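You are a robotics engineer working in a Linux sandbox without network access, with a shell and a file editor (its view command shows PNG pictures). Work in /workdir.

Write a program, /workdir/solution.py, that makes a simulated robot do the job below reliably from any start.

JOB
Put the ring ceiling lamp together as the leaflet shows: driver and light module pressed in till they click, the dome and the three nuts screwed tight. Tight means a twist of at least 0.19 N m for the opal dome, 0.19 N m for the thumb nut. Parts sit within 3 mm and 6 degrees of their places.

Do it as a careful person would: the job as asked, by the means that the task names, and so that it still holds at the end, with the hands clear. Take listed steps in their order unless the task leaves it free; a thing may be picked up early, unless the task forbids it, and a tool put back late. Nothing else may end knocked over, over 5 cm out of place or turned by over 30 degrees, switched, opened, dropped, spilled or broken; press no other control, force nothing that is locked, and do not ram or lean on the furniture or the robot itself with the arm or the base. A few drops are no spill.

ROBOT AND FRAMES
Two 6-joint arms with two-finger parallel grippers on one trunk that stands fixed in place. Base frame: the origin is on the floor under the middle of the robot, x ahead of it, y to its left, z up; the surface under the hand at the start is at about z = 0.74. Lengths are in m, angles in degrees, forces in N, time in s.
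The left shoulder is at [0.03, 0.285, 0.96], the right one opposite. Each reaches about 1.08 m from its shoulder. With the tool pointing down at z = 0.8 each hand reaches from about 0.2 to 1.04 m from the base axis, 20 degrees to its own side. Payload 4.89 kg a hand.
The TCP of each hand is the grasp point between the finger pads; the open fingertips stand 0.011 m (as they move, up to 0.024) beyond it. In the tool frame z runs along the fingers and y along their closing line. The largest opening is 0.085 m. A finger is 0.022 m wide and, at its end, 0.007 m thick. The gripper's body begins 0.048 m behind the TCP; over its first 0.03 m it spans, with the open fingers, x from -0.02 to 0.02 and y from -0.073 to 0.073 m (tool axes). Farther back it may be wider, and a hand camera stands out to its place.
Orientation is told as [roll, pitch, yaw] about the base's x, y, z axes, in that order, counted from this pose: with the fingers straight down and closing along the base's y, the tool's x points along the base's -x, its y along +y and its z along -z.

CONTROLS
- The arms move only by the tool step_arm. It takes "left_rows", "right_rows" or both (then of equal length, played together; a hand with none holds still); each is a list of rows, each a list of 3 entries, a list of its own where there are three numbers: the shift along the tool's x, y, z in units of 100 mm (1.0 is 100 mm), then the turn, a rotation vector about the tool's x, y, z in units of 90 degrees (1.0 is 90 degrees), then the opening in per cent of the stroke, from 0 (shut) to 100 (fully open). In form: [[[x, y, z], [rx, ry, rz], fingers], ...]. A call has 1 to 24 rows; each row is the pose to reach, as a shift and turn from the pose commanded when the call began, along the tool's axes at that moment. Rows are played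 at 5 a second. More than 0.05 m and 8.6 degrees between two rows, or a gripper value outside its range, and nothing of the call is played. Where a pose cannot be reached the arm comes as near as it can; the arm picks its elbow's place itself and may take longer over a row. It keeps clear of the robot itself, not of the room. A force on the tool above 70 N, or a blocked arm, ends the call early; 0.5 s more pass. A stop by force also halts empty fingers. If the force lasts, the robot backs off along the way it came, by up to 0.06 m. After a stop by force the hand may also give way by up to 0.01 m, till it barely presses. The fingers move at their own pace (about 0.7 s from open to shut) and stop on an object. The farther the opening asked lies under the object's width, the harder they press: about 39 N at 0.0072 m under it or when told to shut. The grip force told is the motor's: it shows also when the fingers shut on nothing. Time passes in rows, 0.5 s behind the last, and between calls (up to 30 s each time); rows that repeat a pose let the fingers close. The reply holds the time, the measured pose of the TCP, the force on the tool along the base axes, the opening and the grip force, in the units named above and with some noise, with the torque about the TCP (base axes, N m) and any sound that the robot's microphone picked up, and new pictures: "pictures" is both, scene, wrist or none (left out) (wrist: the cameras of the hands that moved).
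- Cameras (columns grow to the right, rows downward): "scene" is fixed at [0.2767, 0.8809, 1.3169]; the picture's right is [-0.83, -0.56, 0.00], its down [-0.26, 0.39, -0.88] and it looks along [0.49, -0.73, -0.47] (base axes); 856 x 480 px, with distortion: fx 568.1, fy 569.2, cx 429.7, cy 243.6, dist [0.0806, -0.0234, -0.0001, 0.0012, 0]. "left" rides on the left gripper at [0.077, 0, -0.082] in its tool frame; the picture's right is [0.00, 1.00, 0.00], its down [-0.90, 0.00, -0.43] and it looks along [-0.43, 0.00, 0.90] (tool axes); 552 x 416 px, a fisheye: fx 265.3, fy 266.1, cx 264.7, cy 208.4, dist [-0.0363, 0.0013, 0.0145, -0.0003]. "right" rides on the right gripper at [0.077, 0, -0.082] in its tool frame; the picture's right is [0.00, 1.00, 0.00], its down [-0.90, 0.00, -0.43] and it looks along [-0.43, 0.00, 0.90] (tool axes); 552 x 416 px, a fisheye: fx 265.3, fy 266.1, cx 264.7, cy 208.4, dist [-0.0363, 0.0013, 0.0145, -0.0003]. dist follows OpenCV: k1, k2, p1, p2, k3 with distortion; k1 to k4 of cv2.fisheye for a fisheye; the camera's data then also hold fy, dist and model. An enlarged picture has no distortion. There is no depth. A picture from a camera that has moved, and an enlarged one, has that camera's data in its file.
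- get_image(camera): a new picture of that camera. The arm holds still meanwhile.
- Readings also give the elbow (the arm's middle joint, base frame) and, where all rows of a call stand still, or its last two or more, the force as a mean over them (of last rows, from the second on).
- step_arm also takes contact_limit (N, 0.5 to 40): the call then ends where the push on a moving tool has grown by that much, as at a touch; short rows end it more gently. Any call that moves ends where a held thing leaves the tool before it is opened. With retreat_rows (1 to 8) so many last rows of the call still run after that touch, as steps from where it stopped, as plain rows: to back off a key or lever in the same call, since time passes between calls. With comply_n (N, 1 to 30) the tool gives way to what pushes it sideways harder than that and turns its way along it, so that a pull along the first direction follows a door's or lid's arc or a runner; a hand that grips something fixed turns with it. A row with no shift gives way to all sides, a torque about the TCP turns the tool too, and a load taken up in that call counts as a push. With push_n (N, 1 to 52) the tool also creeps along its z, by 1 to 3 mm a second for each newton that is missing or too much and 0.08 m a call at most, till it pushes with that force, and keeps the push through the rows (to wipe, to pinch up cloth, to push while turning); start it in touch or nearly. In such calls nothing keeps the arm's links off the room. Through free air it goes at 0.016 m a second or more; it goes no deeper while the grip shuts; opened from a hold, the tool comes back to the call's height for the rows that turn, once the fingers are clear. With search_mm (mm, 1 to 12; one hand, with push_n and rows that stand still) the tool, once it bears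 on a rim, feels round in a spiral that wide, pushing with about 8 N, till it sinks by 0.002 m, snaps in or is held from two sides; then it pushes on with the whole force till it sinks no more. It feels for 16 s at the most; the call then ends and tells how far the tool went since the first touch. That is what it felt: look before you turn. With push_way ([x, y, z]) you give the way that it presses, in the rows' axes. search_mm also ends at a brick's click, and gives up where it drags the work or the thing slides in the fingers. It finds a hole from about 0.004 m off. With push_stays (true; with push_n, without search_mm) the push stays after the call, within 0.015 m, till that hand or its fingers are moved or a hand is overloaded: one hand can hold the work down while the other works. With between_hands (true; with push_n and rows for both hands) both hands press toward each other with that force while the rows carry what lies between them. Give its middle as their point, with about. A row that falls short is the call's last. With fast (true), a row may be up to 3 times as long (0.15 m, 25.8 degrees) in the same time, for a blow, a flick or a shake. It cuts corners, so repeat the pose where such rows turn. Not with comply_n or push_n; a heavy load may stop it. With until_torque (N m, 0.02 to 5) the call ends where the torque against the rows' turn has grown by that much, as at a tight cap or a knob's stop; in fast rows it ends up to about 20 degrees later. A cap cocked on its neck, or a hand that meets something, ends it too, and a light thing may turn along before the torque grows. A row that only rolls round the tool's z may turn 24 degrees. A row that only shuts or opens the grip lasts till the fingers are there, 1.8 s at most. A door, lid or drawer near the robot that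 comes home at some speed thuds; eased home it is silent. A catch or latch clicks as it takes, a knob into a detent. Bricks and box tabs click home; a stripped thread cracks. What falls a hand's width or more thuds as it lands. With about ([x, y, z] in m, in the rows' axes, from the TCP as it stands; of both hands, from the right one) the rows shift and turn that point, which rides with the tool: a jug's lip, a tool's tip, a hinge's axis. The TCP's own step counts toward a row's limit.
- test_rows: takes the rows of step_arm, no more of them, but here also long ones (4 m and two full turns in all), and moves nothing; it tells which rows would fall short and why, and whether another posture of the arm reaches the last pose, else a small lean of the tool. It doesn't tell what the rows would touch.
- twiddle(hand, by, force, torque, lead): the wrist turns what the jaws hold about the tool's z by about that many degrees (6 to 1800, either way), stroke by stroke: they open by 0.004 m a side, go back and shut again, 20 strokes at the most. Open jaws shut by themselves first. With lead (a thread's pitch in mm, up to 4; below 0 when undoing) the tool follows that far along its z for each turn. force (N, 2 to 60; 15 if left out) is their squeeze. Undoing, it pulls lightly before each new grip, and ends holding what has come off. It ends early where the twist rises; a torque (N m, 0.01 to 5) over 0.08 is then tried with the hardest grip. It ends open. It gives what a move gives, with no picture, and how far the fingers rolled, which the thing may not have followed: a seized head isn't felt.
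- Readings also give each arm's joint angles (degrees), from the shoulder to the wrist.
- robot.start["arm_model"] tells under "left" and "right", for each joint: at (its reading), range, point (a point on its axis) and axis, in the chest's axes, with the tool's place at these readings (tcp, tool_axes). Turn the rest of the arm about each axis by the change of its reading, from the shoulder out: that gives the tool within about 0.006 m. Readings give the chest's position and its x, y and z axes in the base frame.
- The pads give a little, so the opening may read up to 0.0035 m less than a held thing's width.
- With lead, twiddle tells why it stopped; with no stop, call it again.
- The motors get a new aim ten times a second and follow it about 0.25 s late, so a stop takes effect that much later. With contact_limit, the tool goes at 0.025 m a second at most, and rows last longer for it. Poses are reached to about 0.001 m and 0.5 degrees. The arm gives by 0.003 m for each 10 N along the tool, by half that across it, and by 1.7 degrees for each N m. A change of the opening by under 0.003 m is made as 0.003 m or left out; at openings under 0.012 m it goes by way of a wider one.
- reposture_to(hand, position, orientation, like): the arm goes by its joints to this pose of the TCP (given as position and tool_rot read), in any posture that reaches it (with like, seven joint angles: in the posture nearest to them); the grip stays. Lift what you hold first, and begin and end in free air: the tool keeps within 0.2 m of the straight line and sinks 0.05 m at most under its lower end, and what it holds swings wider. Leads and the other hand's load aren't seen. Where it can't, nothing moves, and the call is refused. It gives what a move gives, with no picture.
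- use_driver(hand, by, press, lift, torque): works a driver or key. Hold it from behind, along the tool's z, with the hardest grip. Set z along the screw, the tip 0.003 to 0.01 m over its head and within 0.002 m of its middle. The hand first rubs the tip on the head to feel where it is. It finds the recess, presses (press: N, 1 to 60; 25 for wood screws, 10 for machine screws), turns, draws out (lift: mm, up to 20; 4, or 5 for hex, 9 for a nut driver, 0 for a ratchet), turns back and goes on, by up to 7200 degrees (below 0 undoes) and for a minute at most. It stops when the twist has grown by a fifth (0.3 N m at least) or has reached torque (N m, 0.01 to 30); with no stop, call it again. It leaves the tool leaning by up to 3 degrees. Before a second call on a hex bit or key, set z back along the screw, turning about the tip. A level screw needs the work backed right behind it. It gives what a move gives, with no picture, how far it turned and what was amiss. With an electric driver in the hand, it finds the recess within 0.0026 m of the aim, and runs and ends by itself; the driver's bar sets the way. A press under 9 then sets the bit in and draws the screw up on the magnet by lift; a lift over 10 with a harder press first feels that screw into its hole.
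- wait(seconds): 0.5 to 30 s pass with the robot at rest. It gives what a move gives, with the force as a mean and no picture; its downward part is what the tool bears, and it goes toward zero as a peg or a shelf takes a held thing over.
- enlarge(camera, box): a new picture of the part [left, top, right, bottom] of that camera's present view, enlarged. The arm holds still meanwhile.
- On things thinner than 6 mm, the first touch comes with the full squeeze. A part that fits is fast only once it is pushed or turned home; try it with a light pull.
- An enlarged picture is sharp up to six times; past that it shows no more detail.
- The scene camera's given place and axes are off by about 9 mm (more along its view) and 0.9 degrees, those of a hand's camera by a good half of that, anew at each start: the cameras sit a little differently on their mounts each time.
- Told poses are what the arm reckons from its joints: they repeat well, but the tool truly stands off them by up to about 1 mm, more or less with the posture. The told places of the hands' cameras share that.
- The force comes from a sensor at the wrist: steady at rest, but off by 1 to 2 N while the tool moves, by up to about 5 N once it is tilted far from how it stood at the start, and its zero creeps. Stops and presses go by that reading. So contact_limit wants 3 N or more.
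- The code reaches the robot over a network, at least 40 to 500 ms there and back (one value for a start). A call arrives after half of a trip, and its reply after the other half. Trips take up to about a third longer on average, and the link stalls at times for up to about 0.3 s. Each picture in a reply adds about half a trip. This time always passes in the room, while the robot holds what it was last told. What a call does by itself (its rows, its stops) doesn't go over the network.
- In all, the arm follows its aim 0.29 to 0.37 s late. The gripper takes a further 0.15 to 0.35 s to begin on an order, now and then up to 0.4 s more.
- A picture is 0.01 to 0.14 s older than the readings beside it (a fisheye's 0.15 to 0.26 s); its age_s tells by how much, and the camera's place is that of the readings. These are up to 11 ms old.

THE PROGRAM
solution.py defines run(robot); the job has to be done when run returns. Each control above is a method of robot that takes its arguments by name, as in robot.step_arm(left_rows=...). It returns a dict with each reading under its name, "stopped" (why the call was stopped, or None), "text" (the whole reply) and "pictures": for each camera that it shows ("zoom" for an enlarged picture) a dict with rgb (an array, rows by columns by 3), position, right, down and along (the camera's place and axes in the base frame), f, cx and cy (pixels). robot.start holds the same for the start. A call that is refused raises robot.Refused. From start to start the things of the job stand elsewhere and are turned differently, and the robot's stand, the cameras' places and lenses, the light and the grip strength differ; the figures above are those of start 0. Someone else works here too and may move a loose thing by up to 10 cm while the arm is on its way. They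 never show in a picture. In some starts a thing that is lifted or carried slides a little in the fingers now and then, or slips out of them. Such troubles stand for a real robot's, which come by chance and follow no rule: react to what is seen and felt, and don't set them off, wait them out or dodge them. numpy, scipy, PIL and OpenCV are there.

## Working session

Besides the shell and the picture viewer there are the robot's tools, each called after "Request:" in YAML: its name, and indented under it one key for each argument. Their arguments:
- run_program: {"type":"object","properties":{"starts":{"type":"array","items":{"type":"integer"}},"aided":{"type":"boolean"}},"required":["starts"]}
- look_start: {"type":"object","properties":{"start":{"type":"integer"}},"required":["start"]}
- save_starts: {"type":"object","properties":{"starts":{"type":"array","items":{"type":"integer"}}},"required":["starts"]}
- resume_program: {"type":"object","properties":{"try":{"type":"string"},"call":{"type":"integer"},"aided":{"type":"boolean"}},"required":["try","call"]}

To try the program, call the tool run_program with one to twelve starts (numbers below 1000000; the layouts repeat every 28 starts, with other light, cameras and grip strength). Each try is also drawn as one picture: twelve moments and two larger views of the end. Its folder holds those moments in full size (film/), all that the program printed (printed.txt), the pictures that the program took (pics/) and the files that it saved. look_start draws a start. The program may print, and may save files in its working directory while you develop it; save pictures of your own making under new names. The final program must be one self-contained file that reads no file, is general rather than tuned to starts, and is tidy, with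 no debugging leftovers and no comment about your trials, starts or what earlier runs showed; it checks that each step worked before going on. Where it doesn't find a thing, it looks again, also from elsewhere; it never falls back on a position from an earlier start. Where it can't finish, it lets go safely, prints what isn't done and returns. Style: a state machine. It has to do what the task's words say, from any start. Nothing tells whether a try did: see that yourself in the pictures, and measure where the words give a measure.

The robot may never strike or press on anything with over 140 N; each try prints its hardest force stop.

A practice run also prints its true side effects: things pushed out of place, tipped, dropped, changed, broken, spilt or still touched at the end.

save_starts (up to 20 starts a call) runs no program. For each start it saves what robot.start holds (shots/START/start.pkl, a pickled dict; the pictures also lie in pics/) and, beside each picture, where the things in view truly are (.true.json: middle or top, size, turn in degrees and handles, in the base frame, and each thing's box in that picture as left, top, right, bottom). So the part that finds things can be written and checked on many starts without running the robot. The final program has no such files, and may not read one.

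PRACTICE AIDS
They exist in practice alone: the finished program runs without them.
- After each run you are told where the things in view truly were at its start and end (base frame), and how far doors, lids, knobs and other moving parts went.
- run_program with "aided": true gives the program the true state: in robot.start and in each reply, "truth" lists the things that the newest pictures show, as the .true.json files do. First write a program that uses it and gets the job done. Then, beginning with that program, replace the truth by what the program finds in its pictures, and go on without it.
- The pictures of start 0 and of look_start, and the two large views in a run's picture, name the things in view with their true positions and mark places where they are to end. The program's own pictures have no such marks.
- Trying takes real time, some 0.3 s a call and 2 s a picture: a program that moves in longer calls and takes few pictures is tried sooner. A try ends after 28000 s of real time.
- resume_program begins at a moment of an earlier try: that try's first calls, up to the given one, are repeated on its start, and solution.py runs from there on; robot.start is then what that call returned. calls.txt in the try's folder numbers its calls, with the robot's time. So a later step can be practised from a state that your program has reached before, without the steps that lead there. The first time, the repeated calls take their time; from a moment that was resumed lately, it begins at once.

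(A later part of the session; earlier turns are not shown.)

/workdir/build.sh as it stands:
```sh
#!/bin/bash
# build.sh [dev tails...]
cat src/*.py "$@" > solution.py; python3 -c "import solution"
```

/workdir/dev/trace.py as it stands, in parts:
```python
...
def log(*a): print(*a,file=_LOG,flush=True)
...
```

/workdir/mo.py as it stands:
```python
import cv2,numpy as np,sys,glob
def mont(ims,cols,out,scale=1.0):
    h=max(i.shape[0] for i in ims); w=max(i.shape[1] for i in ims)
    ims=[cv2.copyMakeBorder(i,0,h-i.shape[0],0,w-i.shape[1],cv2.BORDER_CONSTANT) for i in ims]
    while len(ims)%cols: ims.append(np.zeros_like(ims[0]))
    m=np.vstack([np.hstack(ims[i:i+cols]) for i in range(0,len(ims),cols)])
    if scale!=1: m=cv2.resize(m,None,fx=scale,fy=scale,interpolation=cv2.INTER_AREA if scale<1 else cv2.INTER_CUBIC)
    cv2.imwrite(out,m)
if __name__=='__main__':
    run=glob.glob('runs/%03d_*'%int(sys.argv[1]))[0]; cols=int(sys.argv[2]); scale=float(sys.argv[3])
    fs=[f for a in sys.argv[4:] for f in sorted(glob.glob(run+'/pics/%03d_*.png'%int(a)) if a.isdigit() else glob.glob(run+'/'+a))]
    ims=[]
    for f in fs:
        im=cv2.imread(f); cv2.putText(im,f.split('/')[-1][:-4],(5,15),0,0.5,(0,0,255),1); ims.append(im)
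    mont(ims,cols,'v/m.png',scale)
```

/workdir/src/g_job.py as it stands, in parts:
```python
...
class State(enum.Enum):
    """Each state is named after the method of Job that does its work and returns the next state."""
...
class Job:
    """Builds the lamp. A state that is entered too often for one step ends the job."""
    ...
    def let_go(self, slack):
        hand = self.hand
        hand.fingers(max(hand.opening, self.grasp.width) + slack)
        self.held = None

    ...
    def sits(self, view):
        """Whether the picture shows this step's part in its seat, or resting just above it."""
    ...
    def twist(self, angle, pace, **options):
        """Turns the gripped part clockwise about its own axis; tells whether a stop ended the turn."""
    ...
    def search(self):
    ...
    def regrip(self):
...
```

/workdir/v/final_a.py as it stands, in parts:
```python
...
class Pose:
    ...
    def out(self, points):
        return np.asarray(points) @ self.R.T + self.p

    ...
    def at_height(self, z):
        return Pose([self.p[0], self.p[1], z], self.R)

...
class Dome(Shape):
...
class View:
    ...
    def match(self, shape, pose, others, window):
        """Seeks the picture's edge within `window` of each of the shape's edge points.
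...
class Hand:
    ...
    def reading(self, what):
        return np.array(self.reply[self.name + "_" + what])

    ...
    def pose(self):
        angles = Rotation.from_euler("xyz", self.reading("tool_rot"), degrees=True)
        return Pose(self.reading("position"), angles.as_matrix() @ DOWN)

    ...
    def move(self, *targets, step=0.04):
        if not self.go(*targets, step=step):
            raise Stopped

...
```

```bash
cd /workdir; cat > q.py <<'EOF'
import cv2,glob,re
from mo import mont
r='runs/040_start42/'
ims=[cv2.imread(r+f) for f in('f040.jpg','f042.jpg','f106.jpg','f103.jpg')]
mont(ims,2,'v/m.png')
for run in sorted(glob.glob('runs/030_*')+glob.glob('runs/037_*')+glob.glob('runs/040_*')):
    L=open(run+'/log.txt').read().split('\n'); out=[]; kind=''; stops=0
    for l in L:
        m=re.match(r'c\d+ .* (TURN|TIGHTEN) (nut|dome)',l)
        if m: kind=m.group(2)
        if kind=='dome' and 'TORQUE' in l: stops+=1
        if ' pus5 p' in l: tz=float(re.search(r'T\[(.*?)\]',l).group(1).split(',')[2]); z=float(re.search(r'p\[(.*?)\]',l).group(1).split(',')[2])
        m=re.match(r'c\d+ .* RELEASE (nut|dome) turned (\d+)',l)
        if m: out.append('%s %s T%.2f z%.1f%s'%(kind[0],m.group(2),tz,z,' s%d'%stops if kind=='dome' else ''))
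    print(run[5:],' | '.join(out))
EOF
python3 q.py
```

```text
030_start56 d 544 T0.49 z808.5 s2 | n 2281 T0.30 z866.6 | n 2256 T0.20 z868.4 | n 2273 T0.15 z868.0
030_start57 d 540 T0.36 z809.2 s2 | n 2275 T0.36 z867.8 | n 2261 T0.18 z868.6 | n 2258 T0.25 z868.2
030_start58 d 541 T0.93 z809.9 s3
030_start59 d 538 T0.36 z810.5 s2 | n 2263 T0.14 z868.9 | n 2256 T0.24 z869.8 | n 2261 T0.17 z868.3
030_start60 d 541 T0.37 z810.0 s3 | n 2264 T0.18 z867.4 | n 2259 T0.26 z868.6 | n 2276 T0.14 z868.4
030_start61 d 539 T0.35 z809.5 s3 | n 2257 T0.25 z867.9 | n 2261 T0.28 z869.1 | n 2260 T0.26 z868.7
030_start62 d 540 T0.35 z809.1 s2 | n 2287 T0.19 z866.9 | n 2283 T0.15 z866.6 | n 2264 T0.08 z868.2
030_start64 d 541 T0.74 z810.2 s2
030_start66 d 541 T0.31 z808.7 s2 | n 2258 T0.13 z867.6 | n 2257 T0.09 z868.2 | n 2282 T0.18 z866.5
030_start67 d 539 T0.34 z809.3 s2 | n 2257 T0.14 z867.8 | n 2264 T0.35 z868.4 | n 2264 T0.35 z869.0
030_start68 d 539 T0.35 z810.5 s3 | n 2257 T0.18 z869.0 | n 2273 T0.26 z866.4 | n 2270 T0.19 z867.2
030_start69 d 539 T0.35 z809.5 s2 | n 2275 T0.09 z868.1 | n 2259 T0.13 z867.8 | n 2268 T0.12 z867.7
037_start150 d 540 T0.37 z809.8 s2 | n 2258 T0.23 z869.8 | n 2254 T0.17 z869.4 | n 2265 T0.07 z869.8
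037_start151 d 541 T0.37 z809.2 s3 | n 2256 T0.46 z869.2 | n 2256 T0.17 z869.9 | n 2267 T0.38 z869.8
037_start152 d 553 T0.36 z809.8 s2 | n 2263 T0.18 z868.9 | n 2260 T0.28 z869.2 | n 2252 T0.07 z868.6
037_start153 d 540 T0.34 z809.0 s2 | n 2251 T0.19 z868.3 | n 2258 T0.41 z869.0 | n 2260 T0.20 z869.0
037_start168 d 541 T0.43 z809.9 s2 | n 2252 T0.24 z868.0 | n 2260 T0.18 z868.7 | n 2266 T0.31 z866.3
037_start169 d 539 T0.35 z809.5 s2 | n 2263 T0.27 z868.5 | n 2262 T0.34 z868.9 | n 2261 T0.13 z868.3
037_start170 d 543 T0.68 z809.8 s3 | n 2263 T0.12 z868.3 | n 2381 T0.19 z867.9 | n 2280 T0.25 z867.9
037_start171 d 540 T0.37 z809.4 s3 | n 2290 T0.19 z866.3 | n 2264 T0.13 z867.8 | n 2295 T0.19 z867.3
037_start172 d 539 T0.35 z809.6 s2 | n 2283 T0.24 z867.0 | n 2258 T0.34 z868.0 | n 2265 T0.13 z867.2
037_start173 d 539 T0.34 z809.4 s2 | n 2276 T0.10 z866.1 | n 2270 T0.10 z866.9 | n 2331 T0.15 z867.2
037_start174 d 542 T0.24 z809.1 s2 | n 2286 T0.21 z865.6 | n 2270 T0.17 z867.1 | n 2252 T0.29 z868.0
037_start175 d 541 T0.35 z809.6 s2 | n 2259 T0.08 z868.8 | n 2281 T0.23 z867.1 | n 2253 T0.25 z868.2
040_start42 d 440 T0.03 z809.5 s3 | n 2263 T0.10 z867.9
040_start43 d 542 T0.49 z809.5 s2 | n 2259 T0.29 z868.7 | n 2258 T0.24 z868.9 | n 2261 T0.18 z868.9
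040_start44 d 539 T0.49 z810.1 s3 | n 2295 T0.12 z865.2 | n 2289 T0.12 z865.0 | n 2277 T0.09 z868.4
040_start45 d 539 T0.37 z809.8 s3 | n 2260 T0.17 z867.6 | n 2258 T0.29 z868.8 | n 120 T0.29 z868.8
040_start46 d 542 T1.07 z809.5 s2 | n 2252 T0.34 z868.7 | n 2258 T0.23 z868.7 | n 2252 T0.22 z869.4
040_start47 d 540 T0.36 z809.5 s2 | n 2262 T0.05 z866.9 | n 2278 T0.13 z866.5 | n 2276 T0.09 z866.5
040_start48 d 542 T0.32 z809.9 s2 | n 2252 T0.18 z867.9 | n 2279 T0.17 z867.3 | n 2283 T0.15 z865.8
040_start49 d 541 T0.37 z809.7 s3 | n 2256 T0.30 z867.6 | n 2265 T0.27 z867.8 | n 2271 T0.14 z869.2
040_start50 d 541 T0.36 z809.7 s2 | n 2268 T0.12 z868.6 | n 2257 T0.09 z868.6 | n 2275 T0.19 z866.9
040_start51 d 539 T0.36 z809.6 s4 | n 2275 T0.22 z865.7 | n 2271 T0.18 z867.2 | n 2269 T0.19 z865.8
040_start52 d 538 T0.36 z809.8 s2 | n 2255 T0.40 z869.1 | n 2251 T0.27 z870.0 | n 2256 T0.18 z869.5
040_start53 d 540 T0.35 z809.3 s2 | n 2268 T0.15 z867.5 | n 2283 T0.14 z867.5 | n 2259 T0.15 z868.2
```

View /workdir/v/m.png

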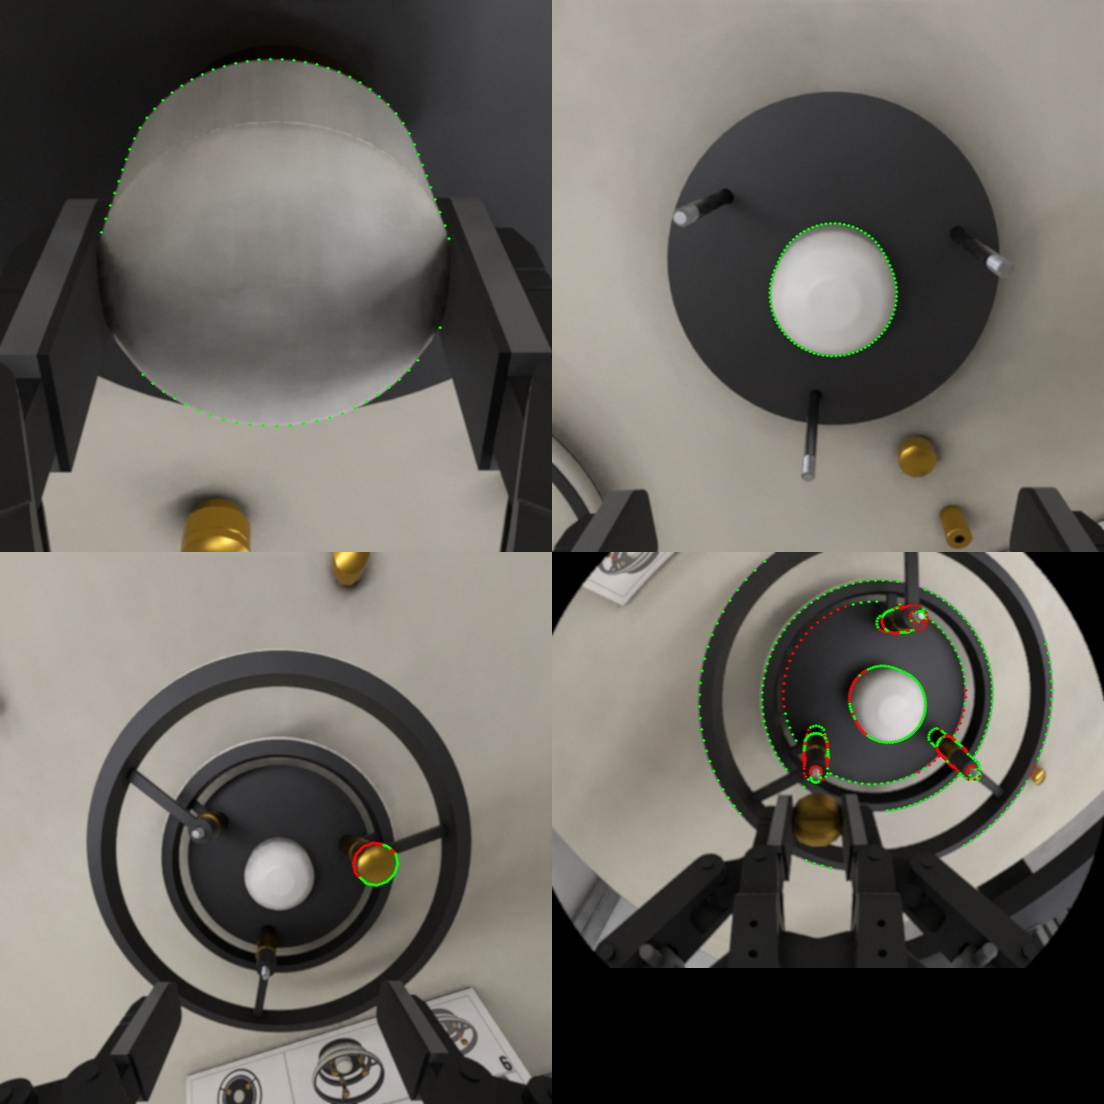

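```bash
cd /workdir
cat > q.py <<'EOF'
import glob,re,collections,numpy as np
S=collections.defaultdict(list)
for run in sorted(sum((glob.glob('runs/%s_*'%k) for k in('025','030','033','036','037','040')),[])):
    L=open(run+'/log.txt').read().split('\n'); out=[]; kind=''; hit=False; ws=set(); st=''
    for i,l in enumerate(L):
        m=re.match(r'c\d+ t\d+ cpu\d+ (\w+) ([a-z ]*?)( turned (-?\d+))? w([\d.]+)',l)
        if m:
            st,kind=m.group(1),m.group(2)
            if kind=='dome' and st in('TURN','TIGHTEN'): ws.add(float(m.group(5)))
            if hit: out.append(m.group(4)); hit=False
        if kind=='dome' and 'TORQUE' in l: hit=True
        m=re.search(r' spot (?!lamp)([a-z ]+) \(.* sh ([\d.]+)',l)
        if m and st=='INSPECT': S[m.group(1)].append(float(m.group(2)))
    if out and int(out[0])<500: print(run[5:],out,sorted(ws))
    S['n'].append(1); S['w']+=list(ws)
for k,v in S.items(): print(k,len(v),np.sort(v)[:12].round(2).tolist(),np.median(v))
EOF
python3 q.py; cat resume.txt; grep -n "^20[0-9] \|^21[0-5] " runs/040_start42/calls.txt | tr '\n' ';'
```

```text
025_start4 ['210', '410', '572', '586'] [57.6, 58.0]
030_start58 ['28', '531', '541'] [56.8, 57.6, 58.0]
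030_start60 ['439', '527', '541'] [57.1, 57.5, 58.0]
030_start61 ['29', '526', '539'] [57.2, 57.6, 58.0]
030_start68 ['28', '527', '539'] [57.5, 58.0]
033_start114 ['230', '370', '435', '529', '540'] [57.6, 58.0]
033_start117 ['329', '531', '543'] [57.3, 57.6, 57.9]
036_start141 ['271', '531', '542'] [56.7, 57.6, 57.9]
036_start143 ['211', '527', '539'] [57.2, 57.5, 58.1]
036_start145 ['270', '527', '541'] [57.2, 57.7, 58.0]
036_start146 ['211', '527', '540'] [57.6]
036_start148 ['151', '527', '539'] [56.8, 57.3, 57.5, 58.0]
036_start149 ['32', '532', '543'] [57.1, 57.6]
037_start151 ['209', '528', '541'] [57.6, 58.0]
037_start170 ['29', '532', '543'] [56.8, 57.3, 57.5]
037_start171 ['209', '527', '540'] [57.6, 58.0]
040_start42 ['330', '410', '440'] [57.3, 57.5, 58.0]
040_start44 ['439', '528', '539'] [57.2, 57.6, 58.0]
040_start45 ['440', '528', '539'] [57.2, 57.5, 58.1]
040_start49 ['378', '529', '541'] [57.7, 58.1]
040_start50 ['499', '541'] [57.2, 57.6, 58.0]
040_start51 ['149', '179', '527', '539'] [57.2, 57.6, 58.0]
driver 69 [0.78, 0.95, 0.95, 0.97, 0.97, 0.97, 0.97, 0.97, 0.97, 0.97, 0.97, 0.97] 0.98
cover plate 72 [0.24, 0.25, 0.27, 0.35, 0.9, 0.9, 0.9, 0.9, 0.9, 0.9, 0.91, 0.91] 0.94
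light module 68 [0.66, 0.72, 0.83, 0.85, 0.88, 0.89, 0.9, 0.92, 0.94, 0.95, 0.95, 0.95] 0.97
dome 67 [1.0, 1.0, 1.0, 1.0, 1.0, 1.0, 1.0, 1.0, 1.0, 1.0, 1.0, 1.0] 1.0
small ring 67 [0.04, 0.1, 0.11, 0.76, 0.77, 0.77, 0.78, 0.78, 0.78, 0.78, 0.78, 0.79] 0.81
sleeve 198 [0.0, 0.0, 0.07, 0.07, 0.12, 0.14, 0.15, 0.2, 0.66, 0.66, 0.67, 0.68] 0.83
large ring 56 [0.1, 0.17, 0.69, 0.7, 0.7, 0.7, 0.71, 0.71, 0.71, 0.71, 0.72, 0.72] 0.74
nut 135 [0.0, 0.04, 0.07, 0.08, 0.53, 0.6, 0.61, 0.62, 0.65, 0.67, 0.67, 0.67] 0.81
n 68 [1, 1, 1, 1, 1, 1, 1, 1, 1, 1, 1, 1] 1.0
w 172 [56.7, 56.7, 56.7, 56.7, 56.8, 56.8, 56.8, 56.8, 56.8, 56.9, 57.0, 57.1] 57.6
033_start114 556 933
033_start116 550 882
033_start118 236 399
033_start119 369 786
033_start120 469 893
200:200 385.9 s step_arm;201:201 388.2 s step_arm;202:202 393.1 s step_arm;203:203 397.7 s step_arm;204:204 399.4 s step_arm;205:205 401.0 s step_arm;206:206 402.3 s wait;207:207 405.4 s step_arm;208:208 406.5 s step_arm;209:209 408.7 s step_arm;210:210 409.8 s step_arm;211:211 410.9 s step_arm;212:212 412.1 s step_arm;213:213 414.4 s step_arm;214:214 416.0 s step_arm;215:215 417.6 s step_arm;
```

```bash
cd /workdir; echo "040_start42 201 388" > resume.txt; cat > dev/x9.py <<'EOF'

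def hook(job,name):
    def turn(self):
        hand=self.left
        self.twist(300,8.0,push_n=6)
        for tips in (.016,.018,.020,.022,.016):
            Dome.tips=tips; self.snug=False; t0=self.turned; self.regrip(); out=[]
            for k in range(24):
                self.twist(5.0,5.0)
                if hand.reply['stopped']: out.append('STOP')
                f=hand.reading('force'); out.append('%.0f/%.0f'%(hand.reading('torque')[2]*100,np.hypot(*f[:2])))
            log('X tips',tips,'z %.1f w %.1f'%(hand.pose.p[2]*1000,hand.opening*1000),' '.join(out))
            self.twist(-120.0,8.0); self.turned=t0
        self.let_go(.006); hand.move(hand.aim.at_height(self.ceiling),step=.015)
        return State.END
    Job.turn=turn
EOF
./build.sh dev/trace.py dev/x9.py; rm -f log.txt; grep -A1 "spot cover plate" runs/0[23]*/log.txt | grep "sh 0\.[23]" | cut -c1-150
```

```text
runs/036_start142/log.txt:     f030 pic170 spot cover plate (840.2 134.6 764.1 l0.0,0.4 y-66.8) sh 0.35 n 126
```

Request:
resume_program:
  try: "040_start42"
  call: 201
  aided: true

```text
start 42: the program ran to its end; ended at 637 s after 175 calls; force stops 0; side effects: none; picture: runs/041_start42/film.png
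truly, at the start (base frame, m): lamp canopy middle [0.712, 0.127, 0.796], turned -3.0 degrees; cover plate middle [0.848, 0.348, 0.748], turned -91.0 degrees; small light ring middle [0.542, 0.439, 0.754], turned -23.0 degrees; large light ring middle [0.758, -0.207, 0.754], turned 180.0 degrees; spacer sleeve middle [0.507, 0.075, 0.753], turned -147.0 degrees; spacer sleeve middle [0.526, 0.126, 0.753], turned 133.0 degrees; spacer sleeve middle [0.909, 0.132, 0.753], turned 95.0 degrees; lamp driver middle [0.496, 0.191, 0.75], turned 8.0 degrees; light module middle [0.562, 0.058, 0.752], turned 152.0 degrees; opal dome middle [0.886, -0.019, 0.76], turned 150.0 degrees; thumb nut middle [0.845, 0.127, 0.749], turned 146.0 degrees; thumb nut middle [0.573, 0.237, 0.749], turned 108.0 degrees; thumb nut middle [0.487, -0.04, 0.749], turned -145.0 degrees
truly, at the end (base frame, m): lamp canopy middle [0.712, 0.127, 0.796], turned -2.0 degrees; cover plate middle [0.712, 0.127, 0.776], turned -122.0 degrees; small light ring middle [0.542, 0.439, 0.754], turned -23.0 degrees; large light ring middle [0.758, -0.207, 0.754], turned 180.0 degrees; spacer sleeve middle [0.507, 0.075, 0.753], turned -147.0 degrees; spacer sleeve middle [0.526, 0.126, 0.753], turned 133.0 degrees; spacer sleeve middle [0.909, 0.132, 0.753], turned 95.0 degrees; lamp driver middle [0.712, 0.127, 0.756], turned -3.0 degrees; light module middle [0.712, 0.127, 0.783], turned 151.0 degrees; opal dome middle [0.712, 0.127, 0.795], turned 28.0 degrees; thumb nut middle [0.845, 0.127, 0.749], turned 146.0 degrees; thumb nut middle [0.573, 0.237, 0.749], turned 108.0 degrees; thumb nut middle [0.487, -0.04, 0.749], turned -145.0 degrees; leaflet middle [1.05, 0.075, 0.873], turned -91.0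 degrees
Not done: dome, small ring, sleeve, sleeve, sleeve, large ring, nut, nut, nut
done 3 t637 cpu1
```

```bash
cd /workdir; grep "X tips" runs/041_start42/log.txt; cat dev/x9.py
```

```text
X tips 0.016 z 811.6 w 57.5 4/0 3/1 4/0 4/0 2/0 1/0 2/0 2/0 3/1 3/1 3/1 3/1 2/0 3/0 1/1 3/1 3/0 1/1 1/0 12/2 1/2 2/1 3/1 4/1
X tips 0.018 z 812.8 w 58.0 4/1 3/0 3/0 5/1 2/2 3/1 1/1 3/1 3/1 4/1 2/1 2/1 3/2 3/1 3/1 3/1 3/1 2/1 2/0 3/1 3/0 2/1 3/1 2/1
X tips 0.02 z 814.9 w 57.5 3/0 4/1 3/0 4/0 2/1 2/0 3/0 3/0 4/1 2/0 4/1 4/0 2/1 3/0 2/0 4/0 4/0 3/0 3/0 4/0 1/0 3/1 3/1 3/1
X tips 0.022 z 817.1 w 57.5 3/0 3/0 4/0 3/0 4/1 3/0 2/0 3/1 3/1 3/1 3/1 -1/0 3/1 0/2 3/1 3/1 4/1 3/1 2/1 4/1 2/0 3/0 1/3 3/1
X tips 0.016 z 811.0 w 57.5 3/0 3/0 3/1 0/1 0/2 0/1 2/1 2/1 2/0 3/0 3/0 4/0 3/1 3/1 3/1 4/1 3/1 3/1 3/1 2/1 1/1 2/1 -2/1 2/1

def hook(job,name):
    def turn(self):
        hand=self.left
        self.twist(300,8.0,push_n=6)
        for tips in (.016,.018,.020,.022,.016):
            Dome.tips=tips; self.snug=False; t0=self.turned; self.regrip(); out=[]
            for k in range(24):
                self.twist(5.0,5.0)
                if hand.reply['stopped']: out.append('STOP')
                f=hand.reading('force'); out.append('%.0f/%.0f'%(hand.reading('torque')[2]*100,np.hypot(*f[:2])))
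            log('X tips',tips,'z %.1f w %.1f'%(hand.pose.p[2]*1000,hand.opening*1000),' '.join(out))
            self.twist(-120.0,8.0); self.turned=t0
        self.let_go(.006); hand.move(hand.aim.at_height(self.ceiling),step=.015)
        return State.END
    Job.turn=turn
```

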